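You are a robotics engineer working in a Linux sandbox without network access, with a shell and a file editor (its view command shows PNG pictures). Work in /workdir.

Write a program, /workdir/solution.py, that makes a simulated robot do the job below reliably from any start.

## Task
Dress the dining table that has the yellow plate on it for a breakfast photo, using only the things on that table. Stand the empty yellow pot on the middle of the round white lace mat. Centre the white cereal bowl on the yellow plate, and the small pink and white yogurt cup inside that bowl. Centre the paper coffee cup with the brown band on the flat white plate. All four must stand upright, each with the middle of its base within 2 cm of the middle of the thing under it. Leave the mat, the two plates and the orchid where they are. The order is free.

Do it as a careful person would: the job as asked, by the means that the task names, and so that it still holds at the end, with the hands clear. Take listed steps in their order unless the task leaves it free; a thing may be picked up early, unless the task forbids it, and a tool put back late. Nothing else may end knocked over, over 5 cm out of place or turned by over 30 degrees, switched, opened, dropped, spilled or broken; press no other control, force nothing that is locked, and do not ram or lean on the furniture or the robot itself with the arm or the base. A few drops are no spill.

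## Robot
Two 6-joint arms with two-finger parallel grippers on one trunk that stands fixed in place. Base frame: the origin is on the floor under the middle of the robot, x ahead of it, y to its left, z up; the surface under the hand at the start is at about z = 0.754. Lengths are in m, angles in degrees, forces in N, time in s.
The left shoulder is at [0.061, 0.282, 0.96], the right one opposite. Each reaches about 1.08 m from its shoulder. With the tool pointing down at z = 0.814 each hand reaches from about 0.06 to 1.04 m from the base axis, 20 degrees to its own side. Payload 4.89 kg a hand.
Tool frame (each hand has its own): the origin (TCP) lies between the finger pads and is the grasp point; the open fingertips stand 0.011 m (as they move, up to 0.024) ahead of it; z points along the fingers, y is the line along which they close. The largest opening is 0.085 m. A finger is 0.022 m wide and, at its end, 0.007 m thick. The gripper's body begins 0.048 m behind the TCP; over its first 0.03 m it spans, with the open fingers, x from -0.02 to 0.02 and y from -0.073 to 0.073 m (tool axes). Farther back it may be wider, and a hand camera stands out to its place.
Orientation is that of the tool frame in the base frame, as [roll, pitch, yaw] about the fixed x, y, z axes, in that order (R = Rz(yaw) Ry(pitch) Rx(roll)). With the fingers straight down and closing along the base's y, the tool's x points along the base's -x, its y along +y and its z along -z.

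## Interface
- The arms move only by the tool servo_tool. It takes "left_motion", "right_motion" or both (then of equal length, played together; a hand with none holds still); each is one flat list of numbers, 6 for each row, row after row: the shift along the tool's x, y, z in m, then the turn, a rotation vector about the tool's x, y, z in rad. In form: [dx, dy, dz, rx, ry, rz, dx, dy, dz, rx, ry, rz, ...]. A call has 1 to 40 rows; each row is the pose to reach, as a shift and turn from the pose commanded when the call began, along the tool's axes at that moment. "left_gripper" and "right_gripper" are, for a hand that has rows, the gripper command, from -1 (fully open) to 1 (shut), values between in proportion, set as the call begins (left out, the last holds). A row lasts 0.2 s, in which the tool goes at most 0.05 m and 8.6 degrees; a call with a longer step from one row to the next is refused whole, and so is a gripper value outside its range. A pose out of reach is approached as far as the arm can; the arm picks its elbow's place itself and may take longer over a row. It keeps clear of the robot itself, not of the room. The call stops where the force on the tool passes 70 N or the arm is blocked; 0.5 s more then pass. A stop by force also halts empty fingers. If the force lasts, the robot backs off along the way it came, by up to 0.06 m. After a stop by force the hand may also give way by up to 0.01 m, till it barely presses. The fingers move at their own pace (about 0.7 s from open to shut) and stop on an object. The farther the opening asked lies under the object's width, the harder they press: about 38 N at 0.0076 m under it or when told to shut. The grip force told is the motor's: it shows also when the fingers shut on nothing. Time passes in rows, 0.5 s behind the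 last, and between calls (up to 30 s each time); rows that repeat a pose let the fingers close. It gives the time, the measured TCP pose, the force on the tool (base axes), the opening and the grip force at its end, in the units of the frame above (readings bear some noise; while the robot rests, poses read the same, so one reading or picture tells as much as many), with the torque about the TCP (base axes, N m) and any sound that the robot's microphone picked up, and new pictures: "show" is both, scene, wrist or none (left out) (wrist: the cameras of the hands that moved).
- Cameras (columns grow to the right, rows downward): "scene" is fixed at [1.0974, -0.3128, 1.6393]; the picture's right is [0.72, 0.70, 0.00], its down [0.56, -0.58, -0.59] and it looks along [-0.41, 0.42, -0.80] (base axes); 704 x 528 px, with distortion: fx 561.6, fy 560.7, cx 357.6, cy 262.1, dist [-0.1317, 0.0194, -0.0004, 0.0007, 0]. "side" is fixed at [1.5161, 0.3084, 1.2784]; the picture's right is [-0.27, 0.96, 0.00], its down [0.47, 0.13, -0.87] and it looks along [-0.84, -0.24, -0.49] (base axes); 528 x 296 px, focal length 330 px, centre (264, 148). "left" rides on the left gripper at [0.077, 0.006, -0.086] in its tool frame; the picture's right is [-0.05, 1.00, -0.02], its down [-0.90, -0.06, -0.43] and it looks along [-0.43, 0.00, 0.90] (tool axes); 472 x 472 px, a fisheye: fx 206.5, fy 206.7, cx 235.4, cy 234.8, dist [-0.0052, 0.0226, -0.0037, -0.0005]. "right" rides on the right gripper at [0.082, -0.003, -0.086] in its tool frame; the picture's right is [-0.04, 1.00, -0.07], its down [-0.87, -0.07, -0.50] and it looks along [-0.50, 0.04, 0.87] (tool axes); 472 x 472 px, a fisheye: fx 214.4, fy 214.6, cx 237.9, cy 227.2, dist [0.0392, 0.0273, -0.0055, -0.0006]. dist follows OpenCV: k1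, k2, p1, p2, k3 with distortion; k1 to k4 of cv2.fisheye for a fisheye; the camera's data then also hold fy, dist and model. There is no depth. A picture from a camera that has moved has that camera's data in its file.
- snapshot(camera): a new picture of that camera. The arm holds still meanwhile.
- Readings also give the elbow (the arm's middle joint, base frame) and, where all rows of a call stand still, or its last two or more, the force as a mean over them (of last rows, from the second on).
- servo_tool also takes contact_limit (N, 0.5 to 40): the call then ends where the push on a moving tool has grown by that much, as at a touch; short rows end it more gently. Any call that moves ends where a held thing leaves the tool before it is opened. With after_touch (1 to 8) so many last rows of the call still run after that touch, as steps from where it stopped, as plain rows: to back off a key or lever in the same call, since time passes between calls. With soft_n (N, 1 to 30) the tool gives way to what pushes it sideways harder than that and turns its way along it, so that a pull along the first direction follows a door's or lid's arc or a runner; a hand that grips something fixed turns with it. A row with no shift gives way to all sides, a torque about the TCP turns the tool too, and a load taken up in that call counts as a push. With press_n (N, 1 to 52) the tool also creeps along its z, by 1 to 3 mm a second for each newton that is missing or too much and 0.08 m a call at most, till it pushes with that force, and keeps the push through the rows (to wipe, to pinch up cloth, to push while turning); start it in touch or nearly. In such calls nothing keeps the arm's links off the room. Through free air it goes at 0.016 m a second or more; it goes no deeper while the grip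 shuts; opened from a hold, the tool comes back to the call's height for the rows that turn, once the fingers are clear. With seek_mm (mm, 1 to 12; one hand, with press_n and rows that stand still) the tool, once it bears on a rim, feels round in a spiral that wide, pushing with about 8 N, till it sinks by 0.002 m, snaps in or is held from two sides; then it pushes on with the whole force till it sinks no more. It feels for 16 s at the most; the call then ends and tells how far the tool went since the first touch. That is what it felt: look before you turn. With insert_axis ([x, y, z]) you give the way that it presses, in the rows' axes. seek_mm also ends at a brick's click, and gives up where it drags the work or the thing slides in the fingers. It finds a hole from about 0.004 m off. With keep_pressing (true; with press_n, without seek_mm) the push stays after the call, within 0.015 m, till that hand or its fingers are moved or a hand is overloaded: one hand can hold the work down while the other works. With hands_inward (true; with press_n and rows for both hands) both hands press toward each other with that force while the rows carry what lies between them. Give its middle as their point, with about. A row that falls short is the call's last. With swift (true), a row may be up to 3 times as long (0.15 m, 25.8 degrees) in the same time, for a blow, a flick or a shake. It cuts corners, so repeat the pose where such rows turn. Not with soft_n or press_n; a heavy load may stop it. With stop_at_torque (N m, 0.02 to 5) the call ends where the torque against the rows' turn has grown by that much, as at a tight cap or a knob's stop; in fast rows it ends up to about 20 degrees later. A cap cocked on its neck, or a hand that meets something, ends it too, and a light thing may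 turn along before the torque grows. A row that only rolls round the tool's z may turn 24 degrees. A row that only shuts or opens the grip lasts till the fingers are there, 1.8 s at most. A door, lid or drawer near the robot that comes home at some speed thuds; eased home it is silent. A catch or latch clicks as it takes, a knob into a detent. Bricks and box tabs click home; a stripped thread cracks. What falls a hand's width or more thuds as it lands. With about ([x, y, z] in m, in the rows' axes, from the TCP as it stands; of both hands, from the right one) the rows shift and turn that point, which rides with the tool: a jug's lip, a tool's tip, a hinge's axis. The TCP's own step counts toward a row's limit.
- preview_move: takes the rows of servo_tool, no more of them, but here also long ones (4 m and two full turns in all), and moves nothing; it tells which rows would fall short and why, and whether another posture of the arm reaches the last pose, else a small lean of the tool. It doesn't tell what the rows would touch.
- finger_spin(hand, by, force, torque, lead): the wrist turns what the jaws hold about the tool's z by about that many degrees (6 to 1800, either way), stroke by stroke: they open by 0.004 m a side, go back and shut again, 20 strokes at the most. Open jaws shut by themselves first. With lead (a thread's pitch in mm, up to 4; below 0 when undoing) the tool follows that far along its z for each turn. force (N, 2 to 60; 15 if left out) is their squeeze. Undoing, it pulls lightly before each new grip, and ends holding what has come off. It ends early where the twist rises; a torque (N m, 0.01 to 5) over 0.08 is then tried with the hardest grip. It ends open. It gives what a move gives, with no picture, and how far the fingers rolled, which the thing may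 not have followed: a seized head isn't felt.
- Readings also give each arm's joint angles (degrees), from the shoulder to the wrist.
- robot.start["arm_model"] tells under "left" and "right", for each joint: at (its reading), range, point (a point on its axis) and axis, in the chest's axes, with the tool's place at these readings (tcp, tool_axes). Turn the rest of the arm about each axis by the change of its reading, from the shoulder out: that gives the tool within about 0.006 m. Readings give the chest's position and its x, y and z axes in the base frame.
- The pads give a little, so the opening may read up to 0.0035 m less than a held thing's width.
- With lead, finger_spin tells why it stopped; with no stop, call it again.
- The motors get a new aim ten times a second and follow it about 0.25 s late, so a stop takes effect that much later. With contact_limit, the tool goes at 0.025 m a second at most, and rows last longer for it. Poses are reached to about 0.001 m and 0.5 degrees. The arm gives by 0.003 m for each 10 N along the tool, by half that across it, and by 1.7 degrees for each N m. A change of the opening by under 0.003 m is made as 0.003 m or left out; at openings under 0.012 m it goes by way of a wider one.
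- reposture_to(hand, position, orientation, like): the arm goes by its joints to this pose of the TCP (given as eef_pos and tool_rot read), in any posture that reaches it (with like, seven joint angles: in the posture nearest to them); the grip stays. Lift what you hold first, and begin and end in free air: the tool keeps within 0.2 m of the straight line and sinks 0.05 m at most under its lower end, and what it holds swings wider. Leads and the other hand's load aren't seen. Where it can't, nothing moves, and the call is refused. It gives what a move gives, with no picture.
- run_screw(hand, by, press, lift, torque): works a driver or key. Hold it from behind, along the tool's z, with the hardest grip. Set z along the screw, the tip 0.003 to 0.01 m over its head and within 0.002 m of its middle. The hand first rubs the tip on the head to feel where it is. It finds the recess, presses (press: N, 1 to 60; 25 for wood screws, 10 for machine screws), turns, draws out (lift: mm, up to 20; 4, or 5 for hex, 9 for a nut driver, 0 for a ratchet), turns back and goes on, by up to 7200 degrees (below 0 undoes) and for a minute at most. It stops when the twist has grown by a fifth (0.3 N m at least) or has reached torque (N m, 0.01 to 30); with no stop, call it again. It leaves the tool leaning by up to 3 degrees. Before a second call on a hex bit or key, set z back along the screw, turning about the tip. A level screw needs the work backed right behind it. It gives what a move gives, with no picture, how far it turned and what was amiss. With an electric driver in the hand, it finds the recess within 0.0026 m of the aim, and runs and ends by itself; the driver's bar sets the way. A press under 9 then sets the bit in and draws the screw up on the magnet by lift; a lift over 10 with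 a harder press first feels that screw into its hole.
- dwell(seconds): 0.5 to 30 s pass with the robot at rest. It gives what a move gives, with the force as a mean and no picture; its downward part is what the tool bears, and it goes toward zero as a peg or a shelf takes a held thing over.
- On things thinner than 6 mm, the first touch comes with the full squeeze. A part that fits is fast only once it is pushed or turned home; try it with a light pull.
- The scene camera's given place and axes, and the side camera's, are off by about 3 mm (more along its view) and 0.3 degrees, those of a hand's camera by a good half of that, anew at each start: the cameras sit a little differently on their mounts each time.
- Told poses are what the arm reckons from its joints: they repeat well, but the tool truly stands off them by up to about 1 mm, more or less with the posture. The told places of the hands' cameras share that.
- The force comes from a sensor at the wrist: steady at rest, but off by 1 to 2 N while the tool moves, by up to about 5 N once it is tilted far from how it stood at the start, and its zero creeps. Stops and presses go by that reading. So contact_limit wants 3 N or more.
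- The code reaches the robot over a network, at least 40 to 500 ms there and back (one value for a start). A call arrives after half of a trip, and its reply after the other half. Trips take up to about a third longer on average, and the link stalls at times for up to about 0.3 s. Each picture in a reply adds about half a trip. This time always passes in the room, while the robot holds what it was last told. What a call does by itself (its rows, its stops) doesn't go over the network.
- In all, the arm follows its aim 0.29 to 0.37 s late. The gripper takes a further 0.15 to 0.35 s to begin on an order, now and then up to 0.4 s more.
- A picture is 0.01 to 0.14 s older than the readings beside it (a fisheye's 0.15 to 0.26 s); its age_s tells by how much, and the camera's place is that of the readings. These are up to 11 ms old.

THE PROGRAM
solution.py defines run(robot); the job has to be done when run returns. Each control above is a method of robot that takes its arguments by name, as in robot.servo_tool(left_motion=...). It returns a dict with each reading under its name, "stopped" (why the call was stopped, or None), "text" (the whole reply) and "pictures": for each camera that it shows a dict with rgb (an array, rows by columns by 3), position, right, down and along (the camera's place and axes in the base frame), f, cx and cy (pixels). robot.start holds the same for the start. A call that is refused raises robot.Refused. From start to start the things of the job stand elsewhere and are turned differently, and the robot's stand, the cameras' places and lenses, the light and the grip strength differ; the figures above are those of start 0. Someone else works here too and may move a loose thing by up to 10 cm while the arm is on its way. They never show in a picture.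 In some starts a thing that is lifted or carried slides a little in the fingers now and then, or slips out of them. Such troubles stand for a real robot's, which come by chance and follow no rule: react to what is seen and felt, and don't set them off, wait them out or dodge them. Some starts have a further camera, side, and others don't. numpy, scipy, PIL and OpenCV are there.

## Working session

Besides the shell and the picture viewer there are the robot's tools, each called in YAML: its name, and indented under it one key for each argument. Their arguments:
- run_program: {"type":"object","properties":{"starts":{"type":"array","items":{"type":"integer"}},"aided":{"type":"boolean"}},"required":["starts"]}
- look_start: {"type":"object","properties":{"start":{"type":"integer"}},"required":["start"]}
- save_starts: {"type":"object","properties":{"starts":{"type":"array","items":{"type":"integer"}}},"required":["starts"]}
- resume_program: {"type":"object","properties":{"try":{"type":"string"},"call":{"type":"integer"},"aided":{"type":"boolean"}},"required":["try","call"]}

Start 0 reads:
clock: 0.0
left_eef_pos: [0.5703, 0.2908, 1.0949]
left_tool_rot: [180.0, 0.0, 179.9]
left_force: [0.0, 0.0, 0.0]
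left_wrist_torque: [0.0, 0.0, 0.0]
left_opening: 0.0851
left_grip_force: 0.2
left_joint angles: [-0.5, 2.7, 0.0, 94.3, 97.0, 90.0, -0.6]
left_elbow: [0.0799, 0.413, 1.3849]
right_eef_pos: [0.5369, -0.1616, 1.0993]
right_tool_rot: [-180.0, 0.0, 180.0]
right_force: [0.0, 0.0, 0.0]
right_wrist_torque: [0.0, 0.0, 0.0]
right_opening: 0.0851
right_grip_force: 0.0
right_joint angles: [14.2, 4.8, 0.0, 91.4, 96.2, 90.0, 14.1]
right_elbow: [0.0931, -0.4039, 1.3828]
chest position: [0.0001, -0.0002, 0.9602]
chest axes: [[1.0, 0.0001, 0.0], [-0.0001, 1.0, 0.0], [0.0, 0.0, 1.0]]
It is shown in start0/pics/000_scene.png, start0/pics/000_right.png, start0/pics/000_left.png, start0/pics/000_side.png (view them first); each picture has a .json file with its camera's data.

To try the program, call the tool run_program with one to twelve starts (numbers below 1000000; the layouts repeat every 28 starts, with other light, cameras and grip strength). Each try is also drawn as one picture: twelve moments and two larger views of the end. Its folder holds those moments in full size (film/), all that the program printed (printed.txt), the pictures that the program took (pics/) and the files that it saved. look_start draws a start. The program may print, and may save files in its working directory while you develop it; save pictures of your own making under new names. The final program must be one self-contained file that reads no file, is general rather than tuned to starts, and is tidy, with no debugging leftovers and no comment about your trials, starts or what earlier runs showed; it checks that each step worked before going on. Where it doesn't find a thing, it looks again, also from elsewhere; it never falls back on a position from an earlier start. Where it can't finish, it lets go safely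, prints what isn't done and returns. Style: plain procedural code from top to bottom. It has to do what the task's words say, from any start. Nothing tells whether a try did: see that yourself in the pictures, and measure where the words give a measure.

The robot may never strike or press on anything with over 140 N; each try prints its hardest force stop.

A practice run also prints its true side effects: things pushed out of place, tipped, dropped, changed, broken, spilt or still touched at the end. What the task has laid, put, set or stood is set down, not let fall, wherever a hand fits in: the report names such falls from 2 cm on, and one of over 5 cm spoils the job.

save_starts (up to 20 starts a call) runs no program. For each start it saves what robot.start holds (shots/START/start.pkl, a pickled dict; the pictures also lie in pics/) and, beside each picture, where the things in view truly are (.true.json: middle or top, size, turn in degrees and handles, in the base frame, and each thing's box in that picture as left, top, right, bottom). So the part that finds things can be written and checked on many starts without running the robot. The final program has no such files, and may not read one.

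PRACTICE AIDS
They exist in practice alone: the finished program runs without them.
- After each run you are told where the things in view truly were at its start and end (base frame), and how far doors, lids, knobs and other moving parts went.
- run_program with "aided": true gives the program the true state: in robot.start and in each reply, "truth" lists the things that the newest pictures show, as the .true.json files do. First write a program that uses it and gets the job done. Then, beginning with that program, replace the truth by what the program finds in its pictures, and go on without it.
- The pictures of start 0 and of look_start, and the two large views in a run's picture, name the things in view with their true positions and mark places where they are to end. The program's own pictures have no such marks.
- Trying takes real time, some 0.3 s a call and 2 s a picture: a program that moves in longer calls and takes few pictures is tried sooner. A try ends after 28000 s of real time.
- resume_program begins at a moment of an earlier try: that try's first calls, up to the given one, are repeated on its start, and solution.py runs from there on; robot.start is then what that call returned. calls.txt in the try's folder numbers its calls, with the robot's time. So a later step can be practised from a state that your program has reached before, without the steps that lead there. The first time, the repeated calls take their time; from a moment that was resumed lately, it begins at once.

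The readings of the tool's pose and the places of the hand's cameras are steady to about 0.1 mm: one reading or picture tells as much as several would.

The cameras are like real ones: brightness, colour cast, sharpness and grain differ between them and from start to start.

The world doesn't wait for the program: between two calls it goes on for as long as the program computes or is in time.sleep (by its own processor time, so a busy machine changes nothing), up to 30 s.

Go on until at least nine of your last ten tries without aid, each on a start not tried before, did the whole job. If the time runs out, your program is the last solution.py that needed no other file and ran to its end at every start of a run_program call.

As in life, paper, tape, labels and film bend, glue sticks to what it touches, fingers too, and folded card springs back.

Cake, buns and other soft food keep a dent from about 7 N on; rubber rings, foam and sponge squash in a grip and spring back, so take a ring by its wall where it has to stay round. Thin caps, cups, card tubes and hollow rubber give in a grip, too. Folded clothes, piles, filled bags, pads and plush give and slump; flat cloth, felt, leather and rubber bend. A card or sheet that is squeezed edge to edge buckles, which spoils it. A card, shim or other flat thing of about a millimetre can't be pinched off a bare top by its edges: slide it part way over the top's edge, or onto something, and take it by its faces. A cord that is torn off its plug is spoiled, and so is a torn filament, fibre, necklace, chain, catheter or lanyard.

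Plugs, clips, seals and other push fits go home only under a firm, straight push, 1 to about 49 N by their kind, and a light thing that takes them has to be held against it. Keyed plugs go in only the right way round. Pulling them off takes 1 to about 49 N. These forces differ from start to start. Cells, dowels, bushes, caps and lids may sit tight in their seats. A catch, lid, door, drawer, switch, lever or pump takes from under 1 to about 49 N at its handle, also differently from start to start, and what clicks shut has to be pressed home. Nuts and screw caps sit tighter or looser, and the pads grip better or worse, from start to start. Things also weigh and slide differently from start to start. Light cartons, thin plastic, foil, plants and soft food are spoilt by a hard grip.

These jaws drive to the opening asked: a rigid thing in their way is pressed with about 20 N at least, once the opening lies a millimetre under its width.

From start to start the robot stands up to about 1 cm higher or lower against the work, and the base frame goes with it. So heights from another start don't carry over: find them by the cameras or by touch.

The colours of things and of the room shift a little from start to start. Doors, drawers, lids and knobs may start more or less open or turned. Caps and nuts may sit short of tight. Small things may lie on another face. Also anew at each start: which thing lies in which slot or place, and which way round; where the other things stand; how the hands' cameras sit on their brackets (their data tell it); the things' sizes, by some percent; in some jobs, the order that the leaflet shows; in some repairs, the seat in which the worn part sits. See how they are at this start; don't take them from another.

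```bash
cd /workdir; ls -laR . | head -60; cat start0/pics/*.json; nproc; python3 -c "import cv2, scipy, numpy; print(cv2.__version__, scipy.__version__, numpy.__version__)"; pip list 2>/dev/null
```

```text
.:
total 16
drwxr-xr-x  4 agent agent 4096 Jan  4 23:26 .
drwxr-xr-x 22 root  root  4096 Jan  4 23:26 ..
drwxr-xr-x  2 agent agent 4096 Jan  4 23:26 pics
drwxr-xr-x  3 agent agent 4096 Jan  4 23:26 start0

./pics:
total 8
drwxr-xr-x 2 agent agent 4096 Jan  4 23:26 .
drwxr-xr-x 4 agent agent 4096 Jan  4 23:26 ..

./start0:
total 12
drwxr-xr-x 3 agent agent 4096 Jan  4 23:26 .
drwxr-xr-x 4 agent agent 4096 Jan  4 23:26 ..
drwxr-xr-x 2 agent agent 4096 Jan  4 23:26 pics

./start0/pics:
total 1484
drwxr-xr-x 2 agent agent   4096 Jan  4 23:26 .
drwxr-xr-x 3 agent agent   4096 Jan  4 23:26 ..
-rw-r--r-- 1 agent agent    276 Jan  1  1970 000_left.json
-rw-r--r-- 1 agent agent 343959 Jan  1  1970 000_left.png
-rw-r--r-- 1 agent agent    274 Jan  1  1970 000_right.json
-rw-r--r-- 1 agent agent 362961 Jan  1  1970 000_right.png
-rw-r--r-- 1 agent agent    277 Jan  1  1970 000_scene.json
-rw-r--r-- 1 agent agent 497791 Jan  1  1970 000_scene.png
-rw-r--r-- 1 agent agent    198 Jan  1  1970 000_side.json
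-rw-r--r-- 1 agent agent 285321 Jan  1  1970 000_side.png
{"position": [0.4942, 0.2977, 1.1808], "right": [0.0532, 0.9983, 0.0232], "down": [0.9035, -0.058, 0.4246], "along": [0.4253, -0.0017, -0.9051], "f": 206.5, "cx": 235.4, "cy": 234.8, "fy": 206.7, "dist": [-0.0052, 0.0226, -0.0037, -0.0005], "model": "fisheye", "age_s": 0.165}{"position": [0.4544, -0.1637, 1.1863], "right": [0.0424, 0.997, 0.065], "down": [0.8664, -0.0691, 0.4945], "along": [0.4976, 0.0354, -0.8667], "f": 214.4, "cx": 237.9, "cy": 227.2, "fy": 214.6, "dist": [0.0392, 0.0273, -0.0055, -0.0006], "model": "fisheye", "age_s": 0.184}{"position": [1.0974, -0.3128, 1.6393], "right": [0.7155, 0.6986, 0.0], "down": [0.5623, -0.5758, -0.5935], "along": [-0.4146, 0.4246, -0.8049], "f": 561.6, "cx": 357.6, "cy": 262.1, "fy": 560.7, "dist": [-0.1317, 0.0194, -0.0004, 0.0007, 0], "model": "radial", "age_s": 0.085}{"position": [1.5161, 0.3084, 1.2784], "right": [-0.2749, 0.9615, 0.0], "down": [0.4699, 0.1344, -0.8724], "along": [-0.8388, -0.2399, -0.4887], "f": 329.8, "cx": 264.0, "cy": 148.0, "age_s": 0.076}2
4.12.0 1.16.1 2.3.5
```

View /workdir/start0/pics/000_scene.png

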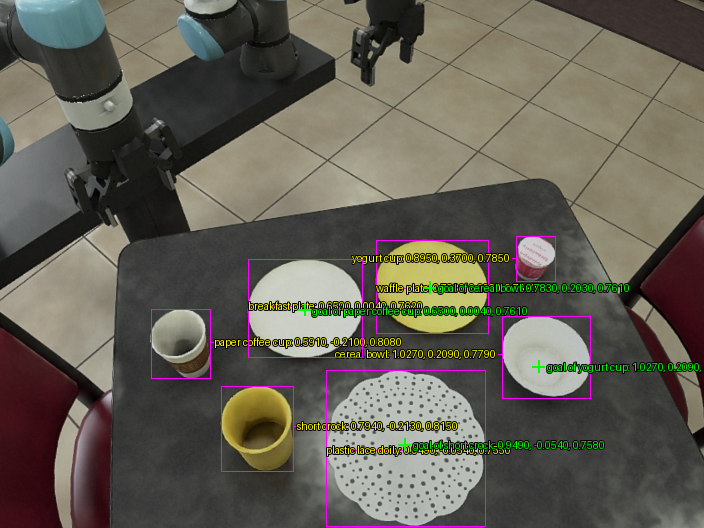

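View /workdir/start0/pics/000_right.png

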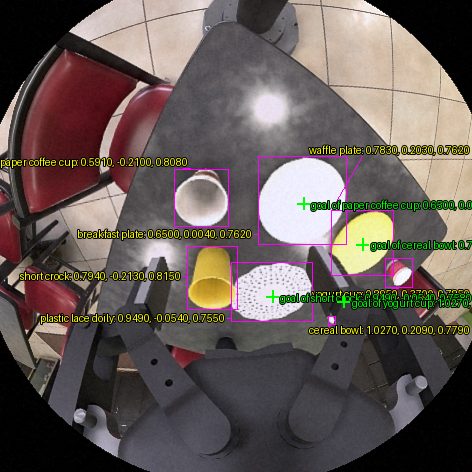

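View /workdir/start0/pics/000_left.png

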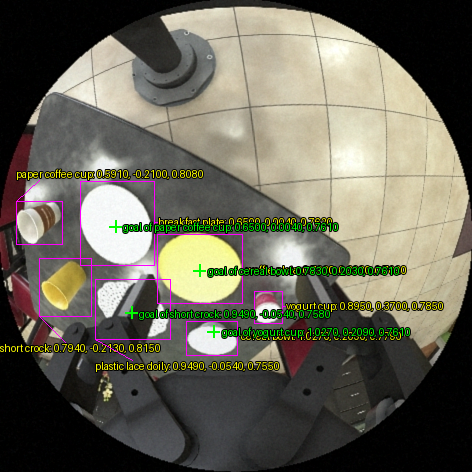

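View /workdir/start0/pics/000_side.png

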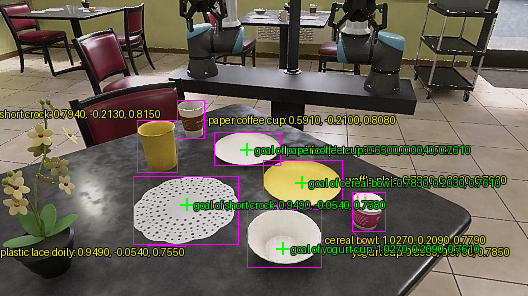

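save_starts:
  starts: [0,1,2,3,4,5,6,7,8,9,10,11,12,13,14,15,16,17,18,19]

```text
shots/0: start.pkl, pics/000_scene.true.json, pics/000_right.true.json, pics/000_left.true.json, pics/000_side.true.json
shots/1: start.pkl, pics/000_scene.true.json, pics/000_right.true.json, pics/000_left.true.json, pics/000_side.true.json
shots/2: start.pkl, pics/000_scene.true.json, pics/000_right.true.json, pics/000_left.true.json, pics/000_side.true.json
shots/3: start.pkl, pics/000_scene.true.json, pics/000_right.true.json, pics/000_left.true.json, pics/000_side.true.json
shots/4: start.pkl, pics/000_scene.true.json, pics/000_right.true.json, pics/000_left.true.json, pics/000_side.true.json
shots/5: start.pkl, pics/000_scene.true.json, pics/000_right.true.json, pics/000_left.true.json, pics/000_side.true.json
shots/6: start.pkl, pics/000_scene.true.json, pics/000_right.true.json, pics/000_left.true.json, pics/000_side.true.json
shots/7: start.pkl, pics/000_scene.true.json, pics/000_right.true.json, pics/000_left.true.json, pics/000_side.true.json
shots/8: start.pkl, pics/000_scene.true.json, pics/000_right.true.json, pics/000_left.true.json, pics/000_side.true.json
shots/9: start.pkl, pics/000_scene.true.json, pics/000_right.true.json, pics/000_left.true.json, pics/000_side.true.json
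shots/10: start.pkl, pics/000_scene.true.json, pics/000_right.true.json, pics/000_left.true.json, pics/000_side.true.json
shots/11: start.pkl, pics/000_scene.true.json, pics/000_right.true.json, pics/000_left.true.json, pics/000_side.true.json
shots/12: start.pkl, pics/000_scene.true.json, pics/000_right.true.json, pics/000_left.true.json, pics/000_side.true.json
shots/13: start.pkl, pics/000_scene.true.json, pics/000_right.true.json, pics/000_left.true.json, pics/000_side.true.json
shots/14: start.pkl, pics/000_scene.true.json, pics/000_right.true.json, pics/000_left.true.json, pics/000_side.true.json
shots/15: start.pkl, pics/000_scene.true.json, pics/000_right.true.json, pics/000_left.true.json, pics/000_side.true.json
shots/16: start.pkl, pics/000_scene.true.json, pics/000_right.true.json, pics/000_left.true.json, pics/000_side.true.json
shots/17: start.pkl, pics/000_scene.true.json, pics/000_right.true.json, pics/000_left.true.json, pics/000_side.true.json
shots/18: start.pkl, pics/000_scene.true.json, pics/000_right.true.json, pics/000_left.true.json, pics/000_side.true.json
shots/19: start.pkl, pics/000_scene.true.json, pics/000_right.true.json, pics/000_left.true.json, pics/000_side.true.json
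```

```bash
cd /workdir; ls -R shots | head -40; cat shots/0/pics/*scene.true.json
```

```text
shots:
0
1
10
11
12
13
14
15
16
17
18
19
2
3
4
5
6
7
8
9

shots/0:
pics
start.pkl

shots/0/pics:
000_left.json
000_left.png
000_left.true.json
000_right.json
000_right.png
000_right.true.json
000_scene.json
000_scene.png
000_scene.true.json
000_side.json
000_side.png
000_side.true.json

{"time_s": 0.0, "things": [{"name": "short crock", "centre": [0.794, -0.213, 0.815], "size": [0.101, 0.096, 0.121], "yaw": -175.0, "tilt": 0, "foot_top_z": [0.754, 0.875], "box": [221, 386, 293, 471]}, {"name": "plastic lace doily", "centre": [0.949, -0.054, 0.755], "size": [0.248, 0.248, 0.001], "yaw": -175.0, "tilt": 0, "foot_top_z": [0.754, 0.755], "box": [326, 370, 485, 526]}, {"name": "cereal bowl", "centre": [1.027, 0.209, 0.779], "size": [0.144, 0.137, 0.05], "yaw": -175.0, "tilt": 0, "foot_top_z": [0.754, 0.804], "box": [502, 316, 590, 398]}, {"name": "waffle plate", "centre": [0.783, 0.203, 0.762], "size": [0.21, 0.21, 0.016], "yaw": -175.0, "tilt": 0, "foot_top_z": [0.754, 0.77], "box": [376, 240, 488, 333]}, {"name": "yogurt cup", "centre": [0.895, 0.37, 0.785], "size": [0.07, 0.067, 0.062], "yaw": -175.0, "tilt": 0, "foot_top_z": [0.754, 0.816], "box": [516, 236, 555, 281]}, {"name": "paper coffee cup", "centre": [0.591, -0.21, 0.808], "size": [0.086, 0.082, 0.108], "yaw": -175.0, "tilt": 0, "foot_top_z": [0.754, 0.863], "box": [151, 309, 210, 378]}, {"name": "breakfast plate", "centre": [0.65, 0.004, 0.762], "size": [0.21, 0.21, 0.016], "yaw": -175.0, "tilt": 0, "foot_top_z": [0.754, 0.77], "box": [248, 259, 362, 357]}]}
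```

```bash
cd /workdir; cat > /tmp/a.py <<'E'
import json,glob,pickle,numpy as np
for s in range(20):
    th={}
    for f in glob.glob(f'shots/{s}/pics/*.true.json'):
        for t in json.load(open(f))['things']:
            th.setdefault(t['name'],t).setdefault('cams',[]).append(f.split('_')[-1].split('.')[0])
    st=pickle.load(open(f'shots/{s}/start.pkl','rb'))
    print(s,st['left_eef_pos'],st['right_eef_pos'],st['chest position'] if 'chest position' in st else None,{k:(v['position'],v['rgb'].shape[:2],v['f']) for k,v in st['pictures'].items() if k in('scene','side')})
    for n,t in sorted(th.items()):
        print('    ',n,t['centre'],t['size'],t['yaw'],t['foot_top_z'],t['cams'])
print(st.keys()); print(st['text']); print(st['arm_model'])
E
python3 /tmp/a.py
```

```text
0 [0.5703, 0.2908, 1.0949] [0.5369, -0.1616, 1.0993] [0.0001, -0.0002, 0.9602] {'scene': (array([ 1.0974, -0.3128,  1.6393]), (528, 704), 561.6), 'side': (array([1.5161, 0.3084, 1.2784]), (296, 528), 329.8)}
     breakfast plate [0.65, 0.004, 0.762] [0.21, 0.21, 0.016] -175.0 [0.754, 0.77] ['side', 'scene', 'right', 'left']
     cereal bowl [1.027, 0.209, 0.779] [0.144, 0.137, 0.05] -175.0 [0.754, 0.804] ['side', 'scene', 'right', 'left']
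     paper coffee cup [0.591, -0.21, 0.808] [0.086, 0.082, 0.108] -175.0 [0.754, 0.863] ['side', 'scene', 'right', 'left']
     plastic lace doily [0.949, -0.054, 0.755] [0.248, 0.248, 0.001] -175.0 [0.754, 0.755] ['side', 'scene', 'right', 'left']
     short crock [0.794, -0.213, 0.815] [0.101, 0.096, 0.121] -175.0 [0.754, 0.875] ['side', 'scene', 'right', 'left']
     waffle plate [0.783, 0.203, 0.762] [0.21, 0.21, 0.016] -175.0 [0.754, 0.77] ['side', 'scene', 'right', 'left']
     yogurt cup [0.895, 0.37, 0.785] [0.07, 0.067, 0.062] -175.0 [0.754, 0.816] ['side', 'scene', 'right', 'left']
1 [0.5818, 0.2321, 1.0075] [0.396, -0.6293, 1.0217] [0.0002, -0.0002, 0.9599] {'scene': (array([ 1.447 , -0.3785,  1.6889]), (528, 704), 559.2), 'side': (array([0.233, 0.675, 1.256]), (296, 528), 406.6)}
     breakfast plate [0.659, -0.087, 0.766] [0.21, 0.21, 0.016] -180.0 [0.758, 0.773] ['side', 'scene', 'right', 'left']
     cereal bowl [1.051, 0.09, 0.783] [0.144, 0.137, 0.05] -180.0 [0.758, 0.807] ['side', 'scene', 'right', 'left']
     paper coffee cup [0.585, -0.295, 0.812] [0.086, 0.082, 0.108] -180.0 [0.758, 0.866] ['side', 'scene', 'right', 'left']
     plastic lace doily [0.954, -0.167, 0.758] [0.248, 0.248, 0.001] -180.0 [0.758, 0.759] ['side', 'scene', 'right', 'left']
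     short crock [0.787, -0.313, 0.817] [0.102, 0.097, 0.119] -180.0 [0.758, 0.877] ['side', 'scene', 'right', 'left']
     waffle plate [0.807, 0.103, 0.766] [0.21, 0.21, 0.016] -180.0 [0.758, 0.773] ['side', 'scene', 'right', 'left']
     yogurt cup [0.93, 0.26, 0.789] [0.07, 0.067, 0.062] -180.0 [0.758, 0.82] ['side', 'scene', 'right', 'left']
2 [0.5231, 0.2015, 1.0416] [0.6685, -0.2671, 0.9985] [-0.0001, -0.0002, 0.9602] {'scene': (array([1.0789, 0.4534, 1.6231]), (528, 704), 486.6), 'side': (array([0.5361, 1.1318, 1.3768]), (296, 528), 406.6)}
     breakfast plate [0.672, -0.038, 0.761] [0.21, 0.21, 0.016] -177.0 [0.753, 0.769] ['side', 'scene', 'right', 'left']
     cereal bowl [1.057, 0.152, 0.778] [0.144, 0.137, 0.05] -177.0 [0.753, 0.802] ['side', 'scene', 'right', 'left']
     paper coffee cup [0.605, -0.249, 0.807] [0.086, 0.082, 0.108] -177.0 [0.753, 0.861] ['side', 'scene', 'right', 'left']
     plastic lace doily [0.969, -0.108, 0.753] [0.248, 0.248, 0.001] -177.0 [0.753, 0.754] ['side', 'scene', 'right', 'left']
     short crock [0.807, -0.26, 0.807] [0.092, 0.087, 0.108] -177.0 [0.753, 0.861] ['side', 'scene', 'right', 'left']
     waffle plate [0.813, 0.156, 0.761] [0.21, 0.21, 0.016] -177.0 [0.753, 0.769] ['side', 'scene', 'right', 'left']
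     yogurt cup [0.93, 0.318, 0.784] [0.07, 0.067, 0.062] -177.0 [0.753, 0.815] ['side', 'scene', 'right', 'left']
3 [0.6322, 0.1993, 1.014] [0.6345, -0.3316, 0.9994] [-0.0, 0.0, 0.9599] {'scene': (array([0.9842, 0.4654, 1.635 ]), (528, 704), 438.8), 'side': (array([1.8872, 0.0908, 1.3801]), (296, 528), 406.6)}
     breakfast plate [0.643, -0.054, 0.768] [0.21, 0.21, 0.016] -180.0 [0.76, 0.776] ['side', 'scene', 'right', 'left']
     cereal bowl [1.035, 0.119, 0.785] [0.144, 0.137, 0.05] -180.0 [0.76, 0.809] ['side', 'scene', 'right', 'left']
     paper coffee cup [0.567, -0.263, 0.814] [0.086, 0.082, 0.108] -180.0 [0.76, 0.868] ['side', 'scene', 'right', 'left']
     plastic lace doily [0.937, -0.136, 0.76] [0.248, 0.248, 0.001] -180.0 [0.76, 0.761] ['side', 'scene', 'right', 'left']
     short crock [0.769, -0.282, 0.816] [0.1, 0.095, 0.113] -180.0 [0.76, 0.873] ['side', 'scene', 'right', 'left']
     waffle plate [0.792, 0.134, 0.768] [0.21, 0.21, 0.016] -180.0 [0.76, 0.776] ['side', 'scene', 'right', 'left']
     yogurt cup [0.916, 0.291, 0.791] [0.07, 0.067, 0.062] -180.0 [0.76, 0.822] ['side', 'scene', 'right', 'left']
4 [0.5019, 0.5229, 1.0558] [0.5606, 0.0025, 1.0876] [-0.0002, 0.0001, 0.96] {'scene': (array([-0.1648,  0.7761,  1.4899]), (528, 704), 621.0), 'side': (array([0.9579, 1.3635, 1.2211]), (296, 528), 401.8)}
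     breakfast plate [0.531, 0.416, 0.771] [0.21, 0.21, 0.016] -138.0 [0.763, 0.778] ['side', 'scene', 'right', 'left']
     cereal bowl [0.707, 0.808, 0.787] [0.144, 0.137, 0.05] -138.0 [0.763, 0.812] ['side', 'scene', 'right', 'left']
     paper coffee cup [0.614, 0.211, 0.817] [0.086, 0.082, 0.108] -138.0 [0.763, 0.871] ['side', 'scene', 'right', 'left']
     plastic lace doily [0.804, 0.551, 0.763] [0.248, 0.248, 0.001] -138.0 [0.763, 0.764] ['side', 'scene', 'right', 'left']
     short crock [0.776, 0.331, 0.818] [0.092, 0.088, 0.111] -138.0 [0.763, 0.873] ['side', 'scene', 'right', 'left']
     waffle plate [0.516, 0.656, 0.771] [0.21, 0.21, 0.016] -138.0 [0.763, 0.778] ['side', 'scene', 'right', 'left']
     yogurt cup [0.504, 0.855, 0.794] [0.07, 0.067, 0.062] -138.0 [0.763, 0.825] ['side', 'scene', 'right', 'left']
5 [0.3845, 0.5049, 1.0342] [0.4723, 0.0423, 1.0109] [0.0002, -0.0002, 0.96] {'scene': (array([1.1834, 0.1335, 1.4693]), (528, 704), 532.7), 'side': (array([1.3768, 0.7006, 1.2042]), (296, 528), 406.6)}
     breakfast plate [0.517, 0.357, 0.756] [0.21, 0.21, 0.016] -137.0 [0.748, 0.763] ['side', 'scene', 'right', 'left']
     cereal bowl [0.688, 0.751, 0.772] [0.144, 0.137, 0.05] -137.0 [0.748, 0.797] ['side', 'scene', 'right', 'left']
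     paper coffee cup [0.602, 0.153, 0.802] [0.086, 0.082, 0.108] -137.0 [0.748, 0.856] ['side', 'scene', 'right', 'left']
     plastic lace doily [0.788, 0.496, 0.748] [0.248, 0.248, 0.001] -137.0 [0.748, 0.749] ['side', 'scene', 'right', 'left']
     short crock [0.763, 0.275, 0.808] [0.093, 0.088, 0.12] -137.0 [0.748, 0.868] ['side', 'scene', 'right', 'left']
     waffle plate [0.499, 0.596, 0.756] [0.21, 0.21, 0.016] -137.0 [0.748, 0.763] ['side', 'scene', 'right', 'left']
     yogurt cup [0.484, 0.796, 0.779] [0.07, 0.067, 0.062] -137.0 [0.748, 0.81] ['side', 'scene', 'right', 'left']
6 [0.5991, 0.2964, 1.0097] [0.6785, -0.2326, 1.0377] [0.0, 0.0001, 0.96] {'scene': (array([1.6327, 0.321 , 1.6972]), (528, 704), 632.4), 'side': (array([ 1.7668, -0.4442,  1.3691]), (296, 528), 406.6)}
     breakfast plate [0.617, -0.036, 0.77] [0.21, 0.21, 0.016] -177.0 [0.762, 0.777] ['side', 'scene', 'right', 'left']
     cereal bowl [1.002, 0.155, 0.787] [0.144, 0.137, 0.05] -177.0 [0.762, 0.811] ['side', 'scene', 'right', 'left']
     paper coffee cup [0.551, -0.247, 0.816] [0.086, 0.082, 0.108] -177.0 [0.762, 0.87] ['side', 'scene', 'right', 'left']
     plastic lace doily [0.914, -0.104, 0.762] [0.248, 0.248, 0.001] -177.0 [0.762, 0.763] ['side', 'scene', 'right', 'left']
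     short crock [0.753, -0.257, 0.816] [0.091, 0.086, 0.109] -177.0 [0.762, 0.871] ['side', 'scene', 'right', 'left']
     waffle plate [0.758, 0.159, 0.77] [0.21, 0.21, 0.016] -177.0 [0.762, 0.777] ['side', 'scene', 'right', 'left']
     yogurt cup [0.875, 0.321, 0.793] [0.07, 0.067, 0.062] -177.0 [0.762, 0.824] ['side', 'scene', 'right', 'left']
7 [0.6863, 0.3002, 1.0626] [0.5237, -0.1996, 1.0848] [0.0002, 0.0002, 0.96] {'scene': (array([ 1.312 , -0.5357,  1.3678]), (528, 704), 567.3), 'side': (array([1.6062, 0.155 , 1.1366]), (296, 528), 394.5)}
     breakfast plate [0.664, -0.057, 0.767] [0.21, 0.21, 0.016] -180.0 [0.759, 0.775] ['side', 'scene', 'right', 'left']
     cereal bowl [1.057, 0.116, 0.784] [0.144, 0.137, 0.05] -180.0 [0.759, 0.809] ['side', 'scene', 'right', 'left']
     paper coffee cup [0.588, -0.265, 0.814] [0.086, 0.082, 0.108] -180.0 [0.759, 0.868] ['side', 'scene', 'right', 'left']
     plastic lace doily [0.958, -0.139, 0.76] [0.248, 0.248, 0.001] -180.0 [0.759, 0.761] ['side', 'scene', 'right', 'left']
     short crock [0.79, -0.284, 0.814] [0.092, 0.088, 0.11] -180.0 [0.759, 0.869] ['side', 'scene', 'right', 'left']
     waffle plate [0.813, 0.131, 0.767] [0.21, 0.21, 0.016] -180.0 [0.759, 0.775] ['side', 'scene', 'right', 'left']
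     yogurt cup [0.938, 0.288, 0.79] [0.07, 0.067, 0.062] -180.0 [0.759, 0.821] ['side', 'scene', 'right', 'left']
8 [0.5378, 0.2758, 1.0637] [0.5355, -0.164, 1.0421] [0.0, 0.0, 0.9601] {'scene': (array([ 1.4612, -0.1185,  1.4469]), (528, 704), 564.5), 'side': (array([1.7071, 0.741 , 1.3096]), (296, 528), 406.6)}
     breakfast plate [0.666, -0.012, 0.772] [0.21, 0.21, 0.016] -177.0 [0.765, 0.78] ['side', 'scene', 'right', 'left']
     cereal bowl [1.048, 0.183, 0.789] [0.144, 0.137, 0.05] -177.0 [0.765, 0.814] ['side', 'scene', 'right', 'left']
     paper coffee cup [0.601, -0.223, 0.819] [0.086, 0.082, 0.108] -177.0 [0.765, 0.873] ['side', 'scene', 'right', 'left']
     plastic lace doily [0.963, -0.078, 0.765] [0.248, 0.248, 0.001] -177.0 [0.765, 0.766] ['side', 'scene', 'right', 'left']
     short crock [0.804, -0.232, 0.819] [0.092, 0.087, 0.109] -177.0 [0.765, 0.874] ['side', 'scene', 'right', 'left']
     waffle plate [0.804, 0.184, 0.772] [0.21, 0.21, 0.016] -177.0 [0.765, 0.78] ['side', 'scene', 'right', 'left']
     yogurt cup [0.92, 0.347, 0.796] [0.07, 0.067, 0.062] -177.0 [0.765, 0.827] ['side', 'scene', 'right', 'left']
9 [0.5007, 0.2525, 1.0534] [0.6302, -0.1666, 0.9973] [0.0, 0.0001, 0.9598] {'scene': (array([ 1.1583, -0.4522,  1.4356]), (528, 704), 588.5), 'side': (array([1.2159, 0.8024, 1.1711]), (296, 528), 380.9)}
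     breakfast plate [0.625, 0.056, 0.765] [0.21, 0.21, 0.016] -173.0 [0.758, 0.773] ['side', 'scene', 'right', 'left']
     cereal bowl [0.996, 0.272, 0.782] [0.144, 0.137, 0.05] -173.0 [0.758, 0.807] ['side', 'scene', 'right', 'left']
     paper coffee cup [0.573, -0.159, 0.812] [0.086, 0.082, 0.108] -173.0 [0.758, 0.866] ['side', 'scene', 'right', 'left']
     plastic lace doily [0.926, 0.007, 0.758] [0.248, 0.248, 0.001] -173.0 [0.758, 0.759] ['side', 'scene', 'right', 'left']
     short crock [0.776, -0.156, 0.813] [0.104, 0.099, 0.111] -173.0 [0.758, 0.869] ['side', 'scene', 'right', 'left']
     waffle plate [0.752, 0.259, 0.765] [0.21, 0.21, 0.016] -173.0 [0.758, 0.773] ['side', 'scene', 'right', 'left']
     yogurt cup [0.858, 0.429, 0.789] [0.07, 0.067, 0.062] -173.0 [0.758, 0.82] ['side', 'scene', 'right', 'left']
10 [0.6821, 0.4043, 1.068] [0.6486, -0.2217, 1.0902] [-0.0, -0.0, 0.96] {'scene': (array([ 1.1265, -0.3554,  1.5892]), (528, 704), 546.4), 'side': (array([0.1467, 0.6105, 1.2603]), (296, 528), 406.6)}
     breakfast plate [0.684, 0.051, 0.767] [0.21, 0.21, 0.016] -175.0 [0.759, 0.775] ['side', 'scene', 'right', 'left']
     cereal bowl [1.06, 0.258, 0.784] [0.144, 0.137, 0.05] -175.0 [0.759, 0.808] ['side', 'scene', 'right', 'left']
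     paper coffee cup [0.626, -0.163, 0.813] [0.086, 0.082, 0.108] -175.0 [0.759, 0.867] ['side', 'scene', 'right', 'left']
     plastic lace doily [0.983, -0.005, 0.759] [0.248, 0.248, 0.001] -175.0 [0.759, 0.76] ['side', 'scene', 'right', 'left']
     short crock [0.829, -0.165, 0.816] [0.098, 0.093, 0.114] -175.0 [0.759, 0.873] ['side', 'scene', 'right', 'left']
     waffle plate [0.816, 0.251, 0.767] [0.21, 0.21, 0.016] -175.0 [0.759, 0.775] ['side', 'scene', 'right', 'left']
     yogurt cup [0.926, 0.418, 0.79] [0.07, 0.067, 0.062] -175.0 [0.759, 0.821] ['side', 'scene', 'right', 'left']
11 [0.515, 0.5539, 1.0915] [0.5582, 0.0491, 1.0243] [-0.0, 0.0002, 0.96] {'scene': (array([1.2689, 0.7871, 1.459 ]), (528, 704), 587.5), 'side': (array([-0.2383,  0.7523,  1.1837]), (296, 528), 406.6)}
     breakfast plate [0.538, 0.388, 0.771] [0.21, 0.21, 0.016] -142.0 [0.763, 0.779] ['side', 'scene', 'right', 'left']
     cereal bowl [0.74, 0.767, 0.788] [0.144, 0.137, 0.05] -142.0 [0.763, 0.813] ['side', 'scene', 'right', 'left']
     paper coffee cup [0.606, 0.177, 0.817] [0.086, 0.082, 0.108] -142.0 [0.763, 0.872] ['side', 'scene', 'right', 'left']
     plastic lace doily [0.819, 0.504, 0.764] [0.248, 0.248, 0.001] -142.0 [0.763, 0.764] ['side', 'scene', 'right', 'left']
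     short crock [0.777, 0.286, 0.824] [0.091, 0.087, 0.121] -142.0 [0.763, 0.884] ['side', 'scene', 'right', 'left']
     waffle plate [0.539, 0.628, 0.771] [0.21, 0.21, 0.016] -142.0 [0.763, 0.779] ['side', 'scene', 'right', 'left']
     yogurt cup [0.54, 0.828, 0.794] [0.07, 0.067, 0.062] -142.0 [0.763, 0.825] ['side', 'scene', 'right', 'left']
12 [0.531, 0.1794, 1.0557] [0.6353, -0.3392, 1.0568] [-0.0002, 0.0, 0.9599] {'scene': (array([1.2781, 0.5164, 1.3499]), (528, 704), 533.8), 'side': (array([ 1.414 , -0.4652,  1.2789]), (296, 528), 394.3)}
     breakfast plate [0.637, -0.08, 0.757] [0.21, 0.21, 0.016] 179.0 [0.749, 0.765] ['side', 'scene', 'right', 'left']
     cereal bowl [1.034, 0.084, 0.774] [0.144, 0.137, 0.05] 179.0 [0.749, 0.798] ['side', 'scene', 'right', 'left']
     paper coffee cup [0.556, -0.286, 0.803] [0.086, 0.082, 0.108] 179.0 [0.749, 0.857] ['side', 'scene', 'right', 'left']
     plastic lace doily [0.928, -0.169, 0.749] [0.248, 0.248, 0.001] 179.0 [0.749, 0.75] ['side', 'scene', 'right', 'left']
     short crock [0.757, -0.31, 0.804] [0.092, 0.087, 0.11] 179.0 [0.749, 0.859] ['side', 'scene', 'right', 'left']
     waffle plate [0.791, 0.104, 0.757] [0.21, 0.21, 0.016] 179.0 [0.749, 0.765] ['side', 'scene', 'right', 'left']
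     yogurt cup [0.919, 0.258, 0.78] [0.07, 0.067, 0.062] 179.0 [0.749, 0.811] ['side', 'scene', 'right', 'left']
13 [0.5003, 0.5379, 1.036] [0.5544, 0.0763, 1.0462] [0.0001, -0.0001, 0.96] {'scene': (array([ 1.0349, -0.0381,  1.4958]), (528, 704), 627.7), 'side': (array([1.3627, 0.8897, 1.2704]), (296, 528), 406.6)}
     breakfast plate [0.519, 0.438, 0.771] [0.21, 0.21, 0.016] -139.0 [0.763, 0.779] ['side', 'scene', 'right', 'left']
     cereal bowl [0.703, 0.825, 0.788] [0.144, 0.137, 0.05] -139.0 [0.763, 0.812] ['side', 'scene', 'right', 'left']
     paper coffee cup [0.597, 0.231, 0.817] [0.086, 0.082, 0.108] -139.0 [0.763, 0.871] ['side', 'scene', 'right', 'left']
     plastic lace doily [0.795, 0.567, 0.763] [0.248, 0.248, 0.001] -139.0 [0.763, 0.764] ['side', 'scene', 'right', 'left']
     short crock [0.763, 0.348, 0.825] [0.091, 0.087, 0.124] -139.0 [0.763, 0.887] ['side', 'scene', 'right', 'left']
     waffle plate [0.509, 0.677, 0.771] [0.21, 0.21, 0.016] -139.0 [0.763, 0.779] ['side', 'scene', 'right', 'left']
     yogurt cup [0.501, 0.877, 0.794] [0.07, 0.067, 0.062] -139.0 [0.763, 0.825] ['side', 'scene', 'right', 'left']
14 [0.3388, 0.4908, 1.0674] [0.4742, 0.0013, 1.1012] [-0.0, -0.0001, 0.9599] {'scene': (array([1.1827, 0.7421, 1.6191]), (528, 704), 529.5), 'side': (array([0.8778, 1.284 , 1.2991]), (296, 528), 334.2)}
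     breakfast plate [0.562, 0.365, 0.77] [0.21, 0.21, 0.016] -139.0 [0.763, 0.778] ['side', 'scene', 'right', 'left']
     cereal bowl [0.746, 0.753, 0.787] [0.144, 0.137, 0.05] -139.0 [0.763, 0.812] ['side', 'scene', 'right', 'left']
     paper coffee cup [0.64, 0.158, 0.817] [0.086, 0.082, 0.108] -139.0 [0.763, 0.871] ['side', 'scene', 'right', 'left']
     plastic lace doily [0.838, 0.495, 0.763] [0.248, 0.248, 0.001] -139.0 [0.763, 0.764] ['side', 'scene', 'right', 'left']
     short crock [0.806, 0.275, 0.817] [0.098, 0.094, 0.109] -139.0 [0.763, 0.871] ['side', 'scene', 'right', 'left']
     waffle plate [0.552, 0.605, 0.77] [0.21, 0.21, 0.016] -139.0 [0.763, 0.778] ['side', 'scene', 'right', 'left']
     yogurt cup [0.544, 0.805, 0.794] [0.07, 0.067, 0.062] -139.0 [0.763, 0.825] ['side', 'scene', 'right', 'left']
15 [0.3919, 0.5147, 1.0779] [0.3817, 0.0703, 1.092] [0.0002, 0.0, 0.96] {'scene': (array([1.2542, 0.2521, 1.485 ]), (528, 704), 534.6), 'side': (array([0.0927, 1.2121, 1.284 ]), (296, 528), 391.9)}
     breakfast plate [0.546, 0.411, 0.769] [0.21, 0.21, 0.016] -136.0 [0.761, 0.776] ['side', 'scene', 'right', 'left']
     cereal bowl [0.705, 0.81, 0.786] [0.144, 0.137, 0.05] -136.0 [0.761, 0.81] ['side', 'scene', 'right', 'left']
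     paper coffee cup [0.637, 0.209, 0.815] [0.086, 0.082, 0.108] -136.0 [0.761, 0.869] ['side', 'scene', 'right', 'left']
     plastic lace doily [0.813, 0.558, 0.761] [0.248, 0.248, 0.001] -136.0 [0.761, 0.762] ['side', 'scene', 'right', 'left']
     short crock [0.795, 0.337, 0.819] [0.096, 0.091, 0.117] -136.0 [0.761, 0.877] ['side', 'scene', 'right', 'left']
     waffle plate [0.521, 0.65, 0.769] [0.21, 0.21, 0.016] -136.0 [0.761, 0.776] ['side', 'scene', 'right', 'left']
     yogurt cup [0.5, 0.849, 0.792] [0.07, 0.067, 0.062] -136.0 [0.761, 0.823] ['side', 'scene', 'right', 'left']
16 [0.6473, 0.2461, 1.0433] [0.5834, -0.3482, 1.0719] [-0.0, -0.0, 0.96] {'scene': (array([1.0969, 0.3617, 1.6345]), (528, 704), 459.5), 'side': (array([ 1.553 , -0.3004,  1.2132]), (296, 528), 385.8)}
     breakfast plate [0.662, -0.082, 0.759] [0.21, 0.21, 0.016] 178.0 [0.751, 0.767] ['side', 'scene', 'right', 'left']
     cereal bowl [1.06, 0.08, 0.776] [0.144, 0.137, 0.05] 178.0 [0.751, 0.801] ['side', 'scene', 'right', 'left']
     paper coffee cup [0.581, -0.288, 0.805] [0.086, 0.082, 0.108] 178.0 [0.751, 0.859] ['side', 'scene', 'right', 'left']
     plastic lace doily [0.953, -0.173, 0.751] [0.248, 0.248, 0.001] 178.0 [0.751, 0.752] ['side', 'scene', 'right', 'left']
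     short crock [0.781, -0.313, 0.812] [0.102, 0.097, 0.122] 178.0 [0.751, 0.873] ['side', 'scene', 'right', 'left']
     waffle plate [0.817, 0.102, 0.759] [0.21, 0.21, 0.016] 178.0 [0.751, 0.767] ['side', 'scene', 'right', 'left']
     yogurt cup [0.946, 0.255, 0.782] [0.07, 0.067, 0.062] 178.0 [0.751, 0.813] ['side', 'scene', 'right', 'left']
17 [0.5554, 0.3257, 1.059] [0.5085, -0.2355, 1.0976] [-0.0, 0.0001, 0.9602] {'scene': (array([ 1.1445, -0.3047,  1.6526]), (528, 704), 557.9), 'side': (array([1.5869, 0.281 , 1.165 ]), (296, 528), 383.7)}
     breakfast plate [0.675, -0.02, 0.772] [0.21, 0.21, 0.016] -175.0 [0.764, 0.779] ['side', 'scene', 'right', 'left']
     cereal bowl [1.051, 0.189, 0.789] [0.144, 0.137, 0.05] -175.0 [0.764, 0.813] ['side', 'scene', 'right', 'left']
     paper coffee cup [0.619, -0.234, 0.818] [0.086, 0.082, 0.108] -175.0 [0.764, 0.872] ['side', 'scene', 'right', 'left']
     plastic lace doily [0.975, -0.075, 0.764] [0.248, 0.248, 0.001] -175.0 [0.764, 0.765] ['side', 'scene', 'right', 'left']
     short crock [0.822, -0.235, 0.819] [0.098, 0.093, 0.111] -175.0 [0.764, 0.875] ['side', 'scene', 'right', 'left']
     waffle plate [0.807, 0.181, 0.772] [0.21, 0.21, 0.016] -175.0 [0.764, 0.779] ['side', 'scene', 'right', 'left']
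     yogurt cup [0.916, 0.348, 0.795] [0.07, 0.067, 0.062] -175.0 [0.764, 0.826] ['side', 'scene', 'right', 'left']
18 [0.5178, 0.2141, 1.0945] [0.5969, -0.2358, 1.082] [0.0001, -0.0001, 0.96] {'scene': (array([1.4852, 0.1434, 1.3592]), (528, 704), 546.9), 'side': (array([-0.0952,  0.8316,  1.4011]), (296, 528), 406.6)}
     breakfast plate [0.629, 0.004, 0.758] [0.21, 0.21, 0.016] -175.0 [0.75, 0.765] ['side', 'scene', 'right', 'left']
     cereal bowl [1.005, 0.211, 0.775] [0.144, 0.137, 0.05] -175.0 [0.75, 0.799] ['side', 'scene', 'right', 'left']
     paper coffee cup [0.572, -0.21, 0.804] [0.086, 0.082, 0.108] -175.0 [0.75, 0.858] ['side', 'scene', 'right', 'left']
     plastic lace doily [0.929, -0.053, 0.75] [0.248, 0.248, 0.001] -175.0 [0.75, 0.751] ['side', 'scene', 'right', 'left']
     short crock [0.774, -0.212, 0.805] [0.094, 0.089, 0.11] -175.0 [0.75, 0.859] ['side', 'scene', 'right', 'left']
     waffle plate [0.761, 0.204, 0.758] [0.21, 0.21, 0.016] -175.0 [0.75, 0.765] ['side', 'scene', 'right', 'left']
     yogurt cup [0.871, 0.371, 0.781] [0.07, 0.067, 0.062] -175.0 [0.75, 0.812] ['side', 'scene', 'right', 'left']
19 [0.6454, 0.3967, 1.0716] [0.6126, -0.166, 1.062] [-0.0002, 0.0, 0.96] {'scene': (array([ 1.3125, -0.1942,  1.5503]), (528, 704), 546.3), 'side': (array([1.5456, 0.396 , 1.116 ]), (296, 528), 391.5)}
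     breakfast plate [0.667, -0.014, 0.764] [0.21, 0.21, 0.016] -174.0 [0.756, 0.771] ['side', 'scene', 'right', 'left']
     cereal bowl [1.039, 0.2, 0.781] [0.144, 0.137, 0.05] -174.0 [0.756, 0.805] ['side', 'scene', 'right', 'left']
     paper coffee cup [0.613, -0.229, 0.81] [0.086, 0.082, 0.108] -174.0 [0.756, 0.864] ['side', 'scene', 'right', 'left']
     plastic lace doily [0.967, -0.065, 0.756] [0.248, 0.248, 0.001] -174.0 [0.756, 0.757] ['side', 'scene', 'right', 'left']
     short crock [0.816, -0.227, 0.816] [0.091, 0.087, 0.12] -174.0 [0.756, 0.876] ['side', 'scene', 'right', 'left']
     waffle plate [0.795, 0.189, 0.764] [0.21, 0.21, 0.016] -174.0 [0.756, 0.771] ['side', 'scene', 'right', 'left']
     yogurt cup [0.902, 0.358, 0.787] [0.07, 0.067, 0.062] -174.0 [0.756, 0.818] ['side', 'scene', 'right', 'left']
dict_keys(['stopped', 'text', 'clock', 'left_eef_pos', 'left_tool_rot', 'left_force', 'left_wrist_torque', 'left_opening', 'left_grip_force', 'left_joint angles', 'left_elbow', 'right_eef_pos', 'right_tool_rot', 'right_force', 'right_wrist_torque', 'right_opening', 'right_grip_force', 'right_joint angles', 'right_elbow', 'chest position', 'chest axes', 'pictures', 'arm_model'])
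clock: 0.0
left_eef_pos: [0.6454, 0.3967, 1.0716]
left_tool_rot: [-180.0, 0.0, -179.9]
left_force: [0.0, 0.0, 0.0]
left_wrist_torque: [0.0, 0.0, 0.0]
left_opening: 0.0852
left_grip_force: 0.1
left_joint angles: [-11.0, 11.3, 0.0, 87.9, 99.2, 90.0, -10.9]
left_elbow: [0.1429, 0.4291, 1.3771]
right_eef_pos: [0.6126, -0.166, 1.062]
right_tool_rot: [180.0, 0.0, 179.9]
right_force: [0.0, 0.0, 0.0]
right_wrist_torque: [0.0, 0.0, 0.0]
right_opening: 0.0852
right_grip_force: 0.0
right_joint angles: [12.0, 14.6, 0.0, 85.3, 99.9, 90.0, 12.1]
right_elbow: [0.1631, -0.3908, 1.3712]
chest position: [-0.0002, 0.0, 0.96]
chest axes: [[1.0, 0.0, 0.0], [0.0, 1.0, 0.0], [0.0, 0.0, 1.0]]
{'left': {'at': [-10.95, 11.33, 0.0, 87.91, 99.2, 89.99, -10.9], 'range': [[-170.0, 170.0], [-95.0, 112.0], [0.0, 0.0], [2.0, 164.0], [-66.0, 273.0], [-170.0, 170.0], [-175.0, 175.0]], 'point': [[0.06, 0.42, 0.0], [0.0862, 0.2845, 0.0], [0.0862, 0.2845, 0.0], [0.1433, 0.429, 0.4167], [0.5232, 0.5025, 0.3538], [0.5473, 0.3778, 0.3538], [0.6454, 0.3968, 0.2537]], 'axis': [[0.0, 0.0, -1.0], [-0.19, 0.9818, 0.0], [0.0, 0.0, 0.0], [-0.19, 0.9818, 0.0], [0.19, -0.9818, 0.0], [0.9818, 0.19, -0.0006], [0.0005, 0.0002, 1.0]], 'slides': [False, False, False, False, False, False, False], 'tcp': [0.6454, 0.3968, 0.1117], 'tool_axes': [[-1.0, -0.001, 0.0005], [-0.001, 1.0, -0.0002], [-0.0005, -0.0002, -1.0]]}, 'right': {'at': [11.96, 14.61, 0.0, 85.29, 99.92, 89.99, 12.06], 'range': [[-170.0, 170.0], [-95.0, 112.0], [0.0, 0.0], [2.0, 164.0], [-66.0, 273.0], [-170.0, 170.0], [-175.0, 175.0]], 'point': [[0.06, -0.42, 0.0], [0.0314, -0.285, 0.0], [0.0314, -0.285, 0.0], [0.1634, -0.3909, 0.4113], [0.5412, -0.3109, 0.3439], [0.5149, -0.1867, 0.3439], [0.6128, -0.1659, 0.2439]], 'axis': [[0.0, 0.0, 1.0], [-0.2072, 0.9783, 0.0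], [0.0, 0.0, 0.0], [-0.2072, 0.9783, 0.0], [0.2072, -0.9783, 0.0], [-0.9783, -0.2072, -0.0004], [0.0003, 0.0002, -1.0]], 'slides': [False, False, False, False, False, False, False], 'tcp': [0.6128, -0.1659, 0.1019], 'tool_axes': [[-1.0, 0.0018, -0.0003], [0.0018, 1.0, 0.0002], [0.0003, 0.0002, -1.0]]}}
```

```bash
cd /workdir; mkdir -p dev; cat > dev/mont.py <<'E'
import cv2,numpy as np,sys
def mont(ims,cols,w):
    h=max(int(i.shape[0]*w/i.shape[1]) for i in ims)
    rows=(len(ims)+cols-1)//cols
    out=np.zeros((rows*h,cols*w,3),np.uint8)
    for k,i in enumerate(ims):
        i=cv2.resize(i,(w,int(i.shape[0]*w/i.shape[1])),interpolation=cv2.INTER_AREA)
        out[k//cols*h:k//cols*h+i.shape[0],k%cols*w:k%cols*w+w]=i
    return out
if __name__=='__main__':
    for cam in('scene','side'):
        ims=[]
        for s in range(20):
            i=cv2.imread(f'shots/{s}/pics/000_{cam}.png'); cv2.putText(i,str(s),(10,40),0,1.3,(0,255,0),3); ims.append(i)
        cv2.imwrite(f'dev/m_{cam}.png',mont(ims,4,480))
E
python3 dev/mont.py
```

```text
(no output)
```

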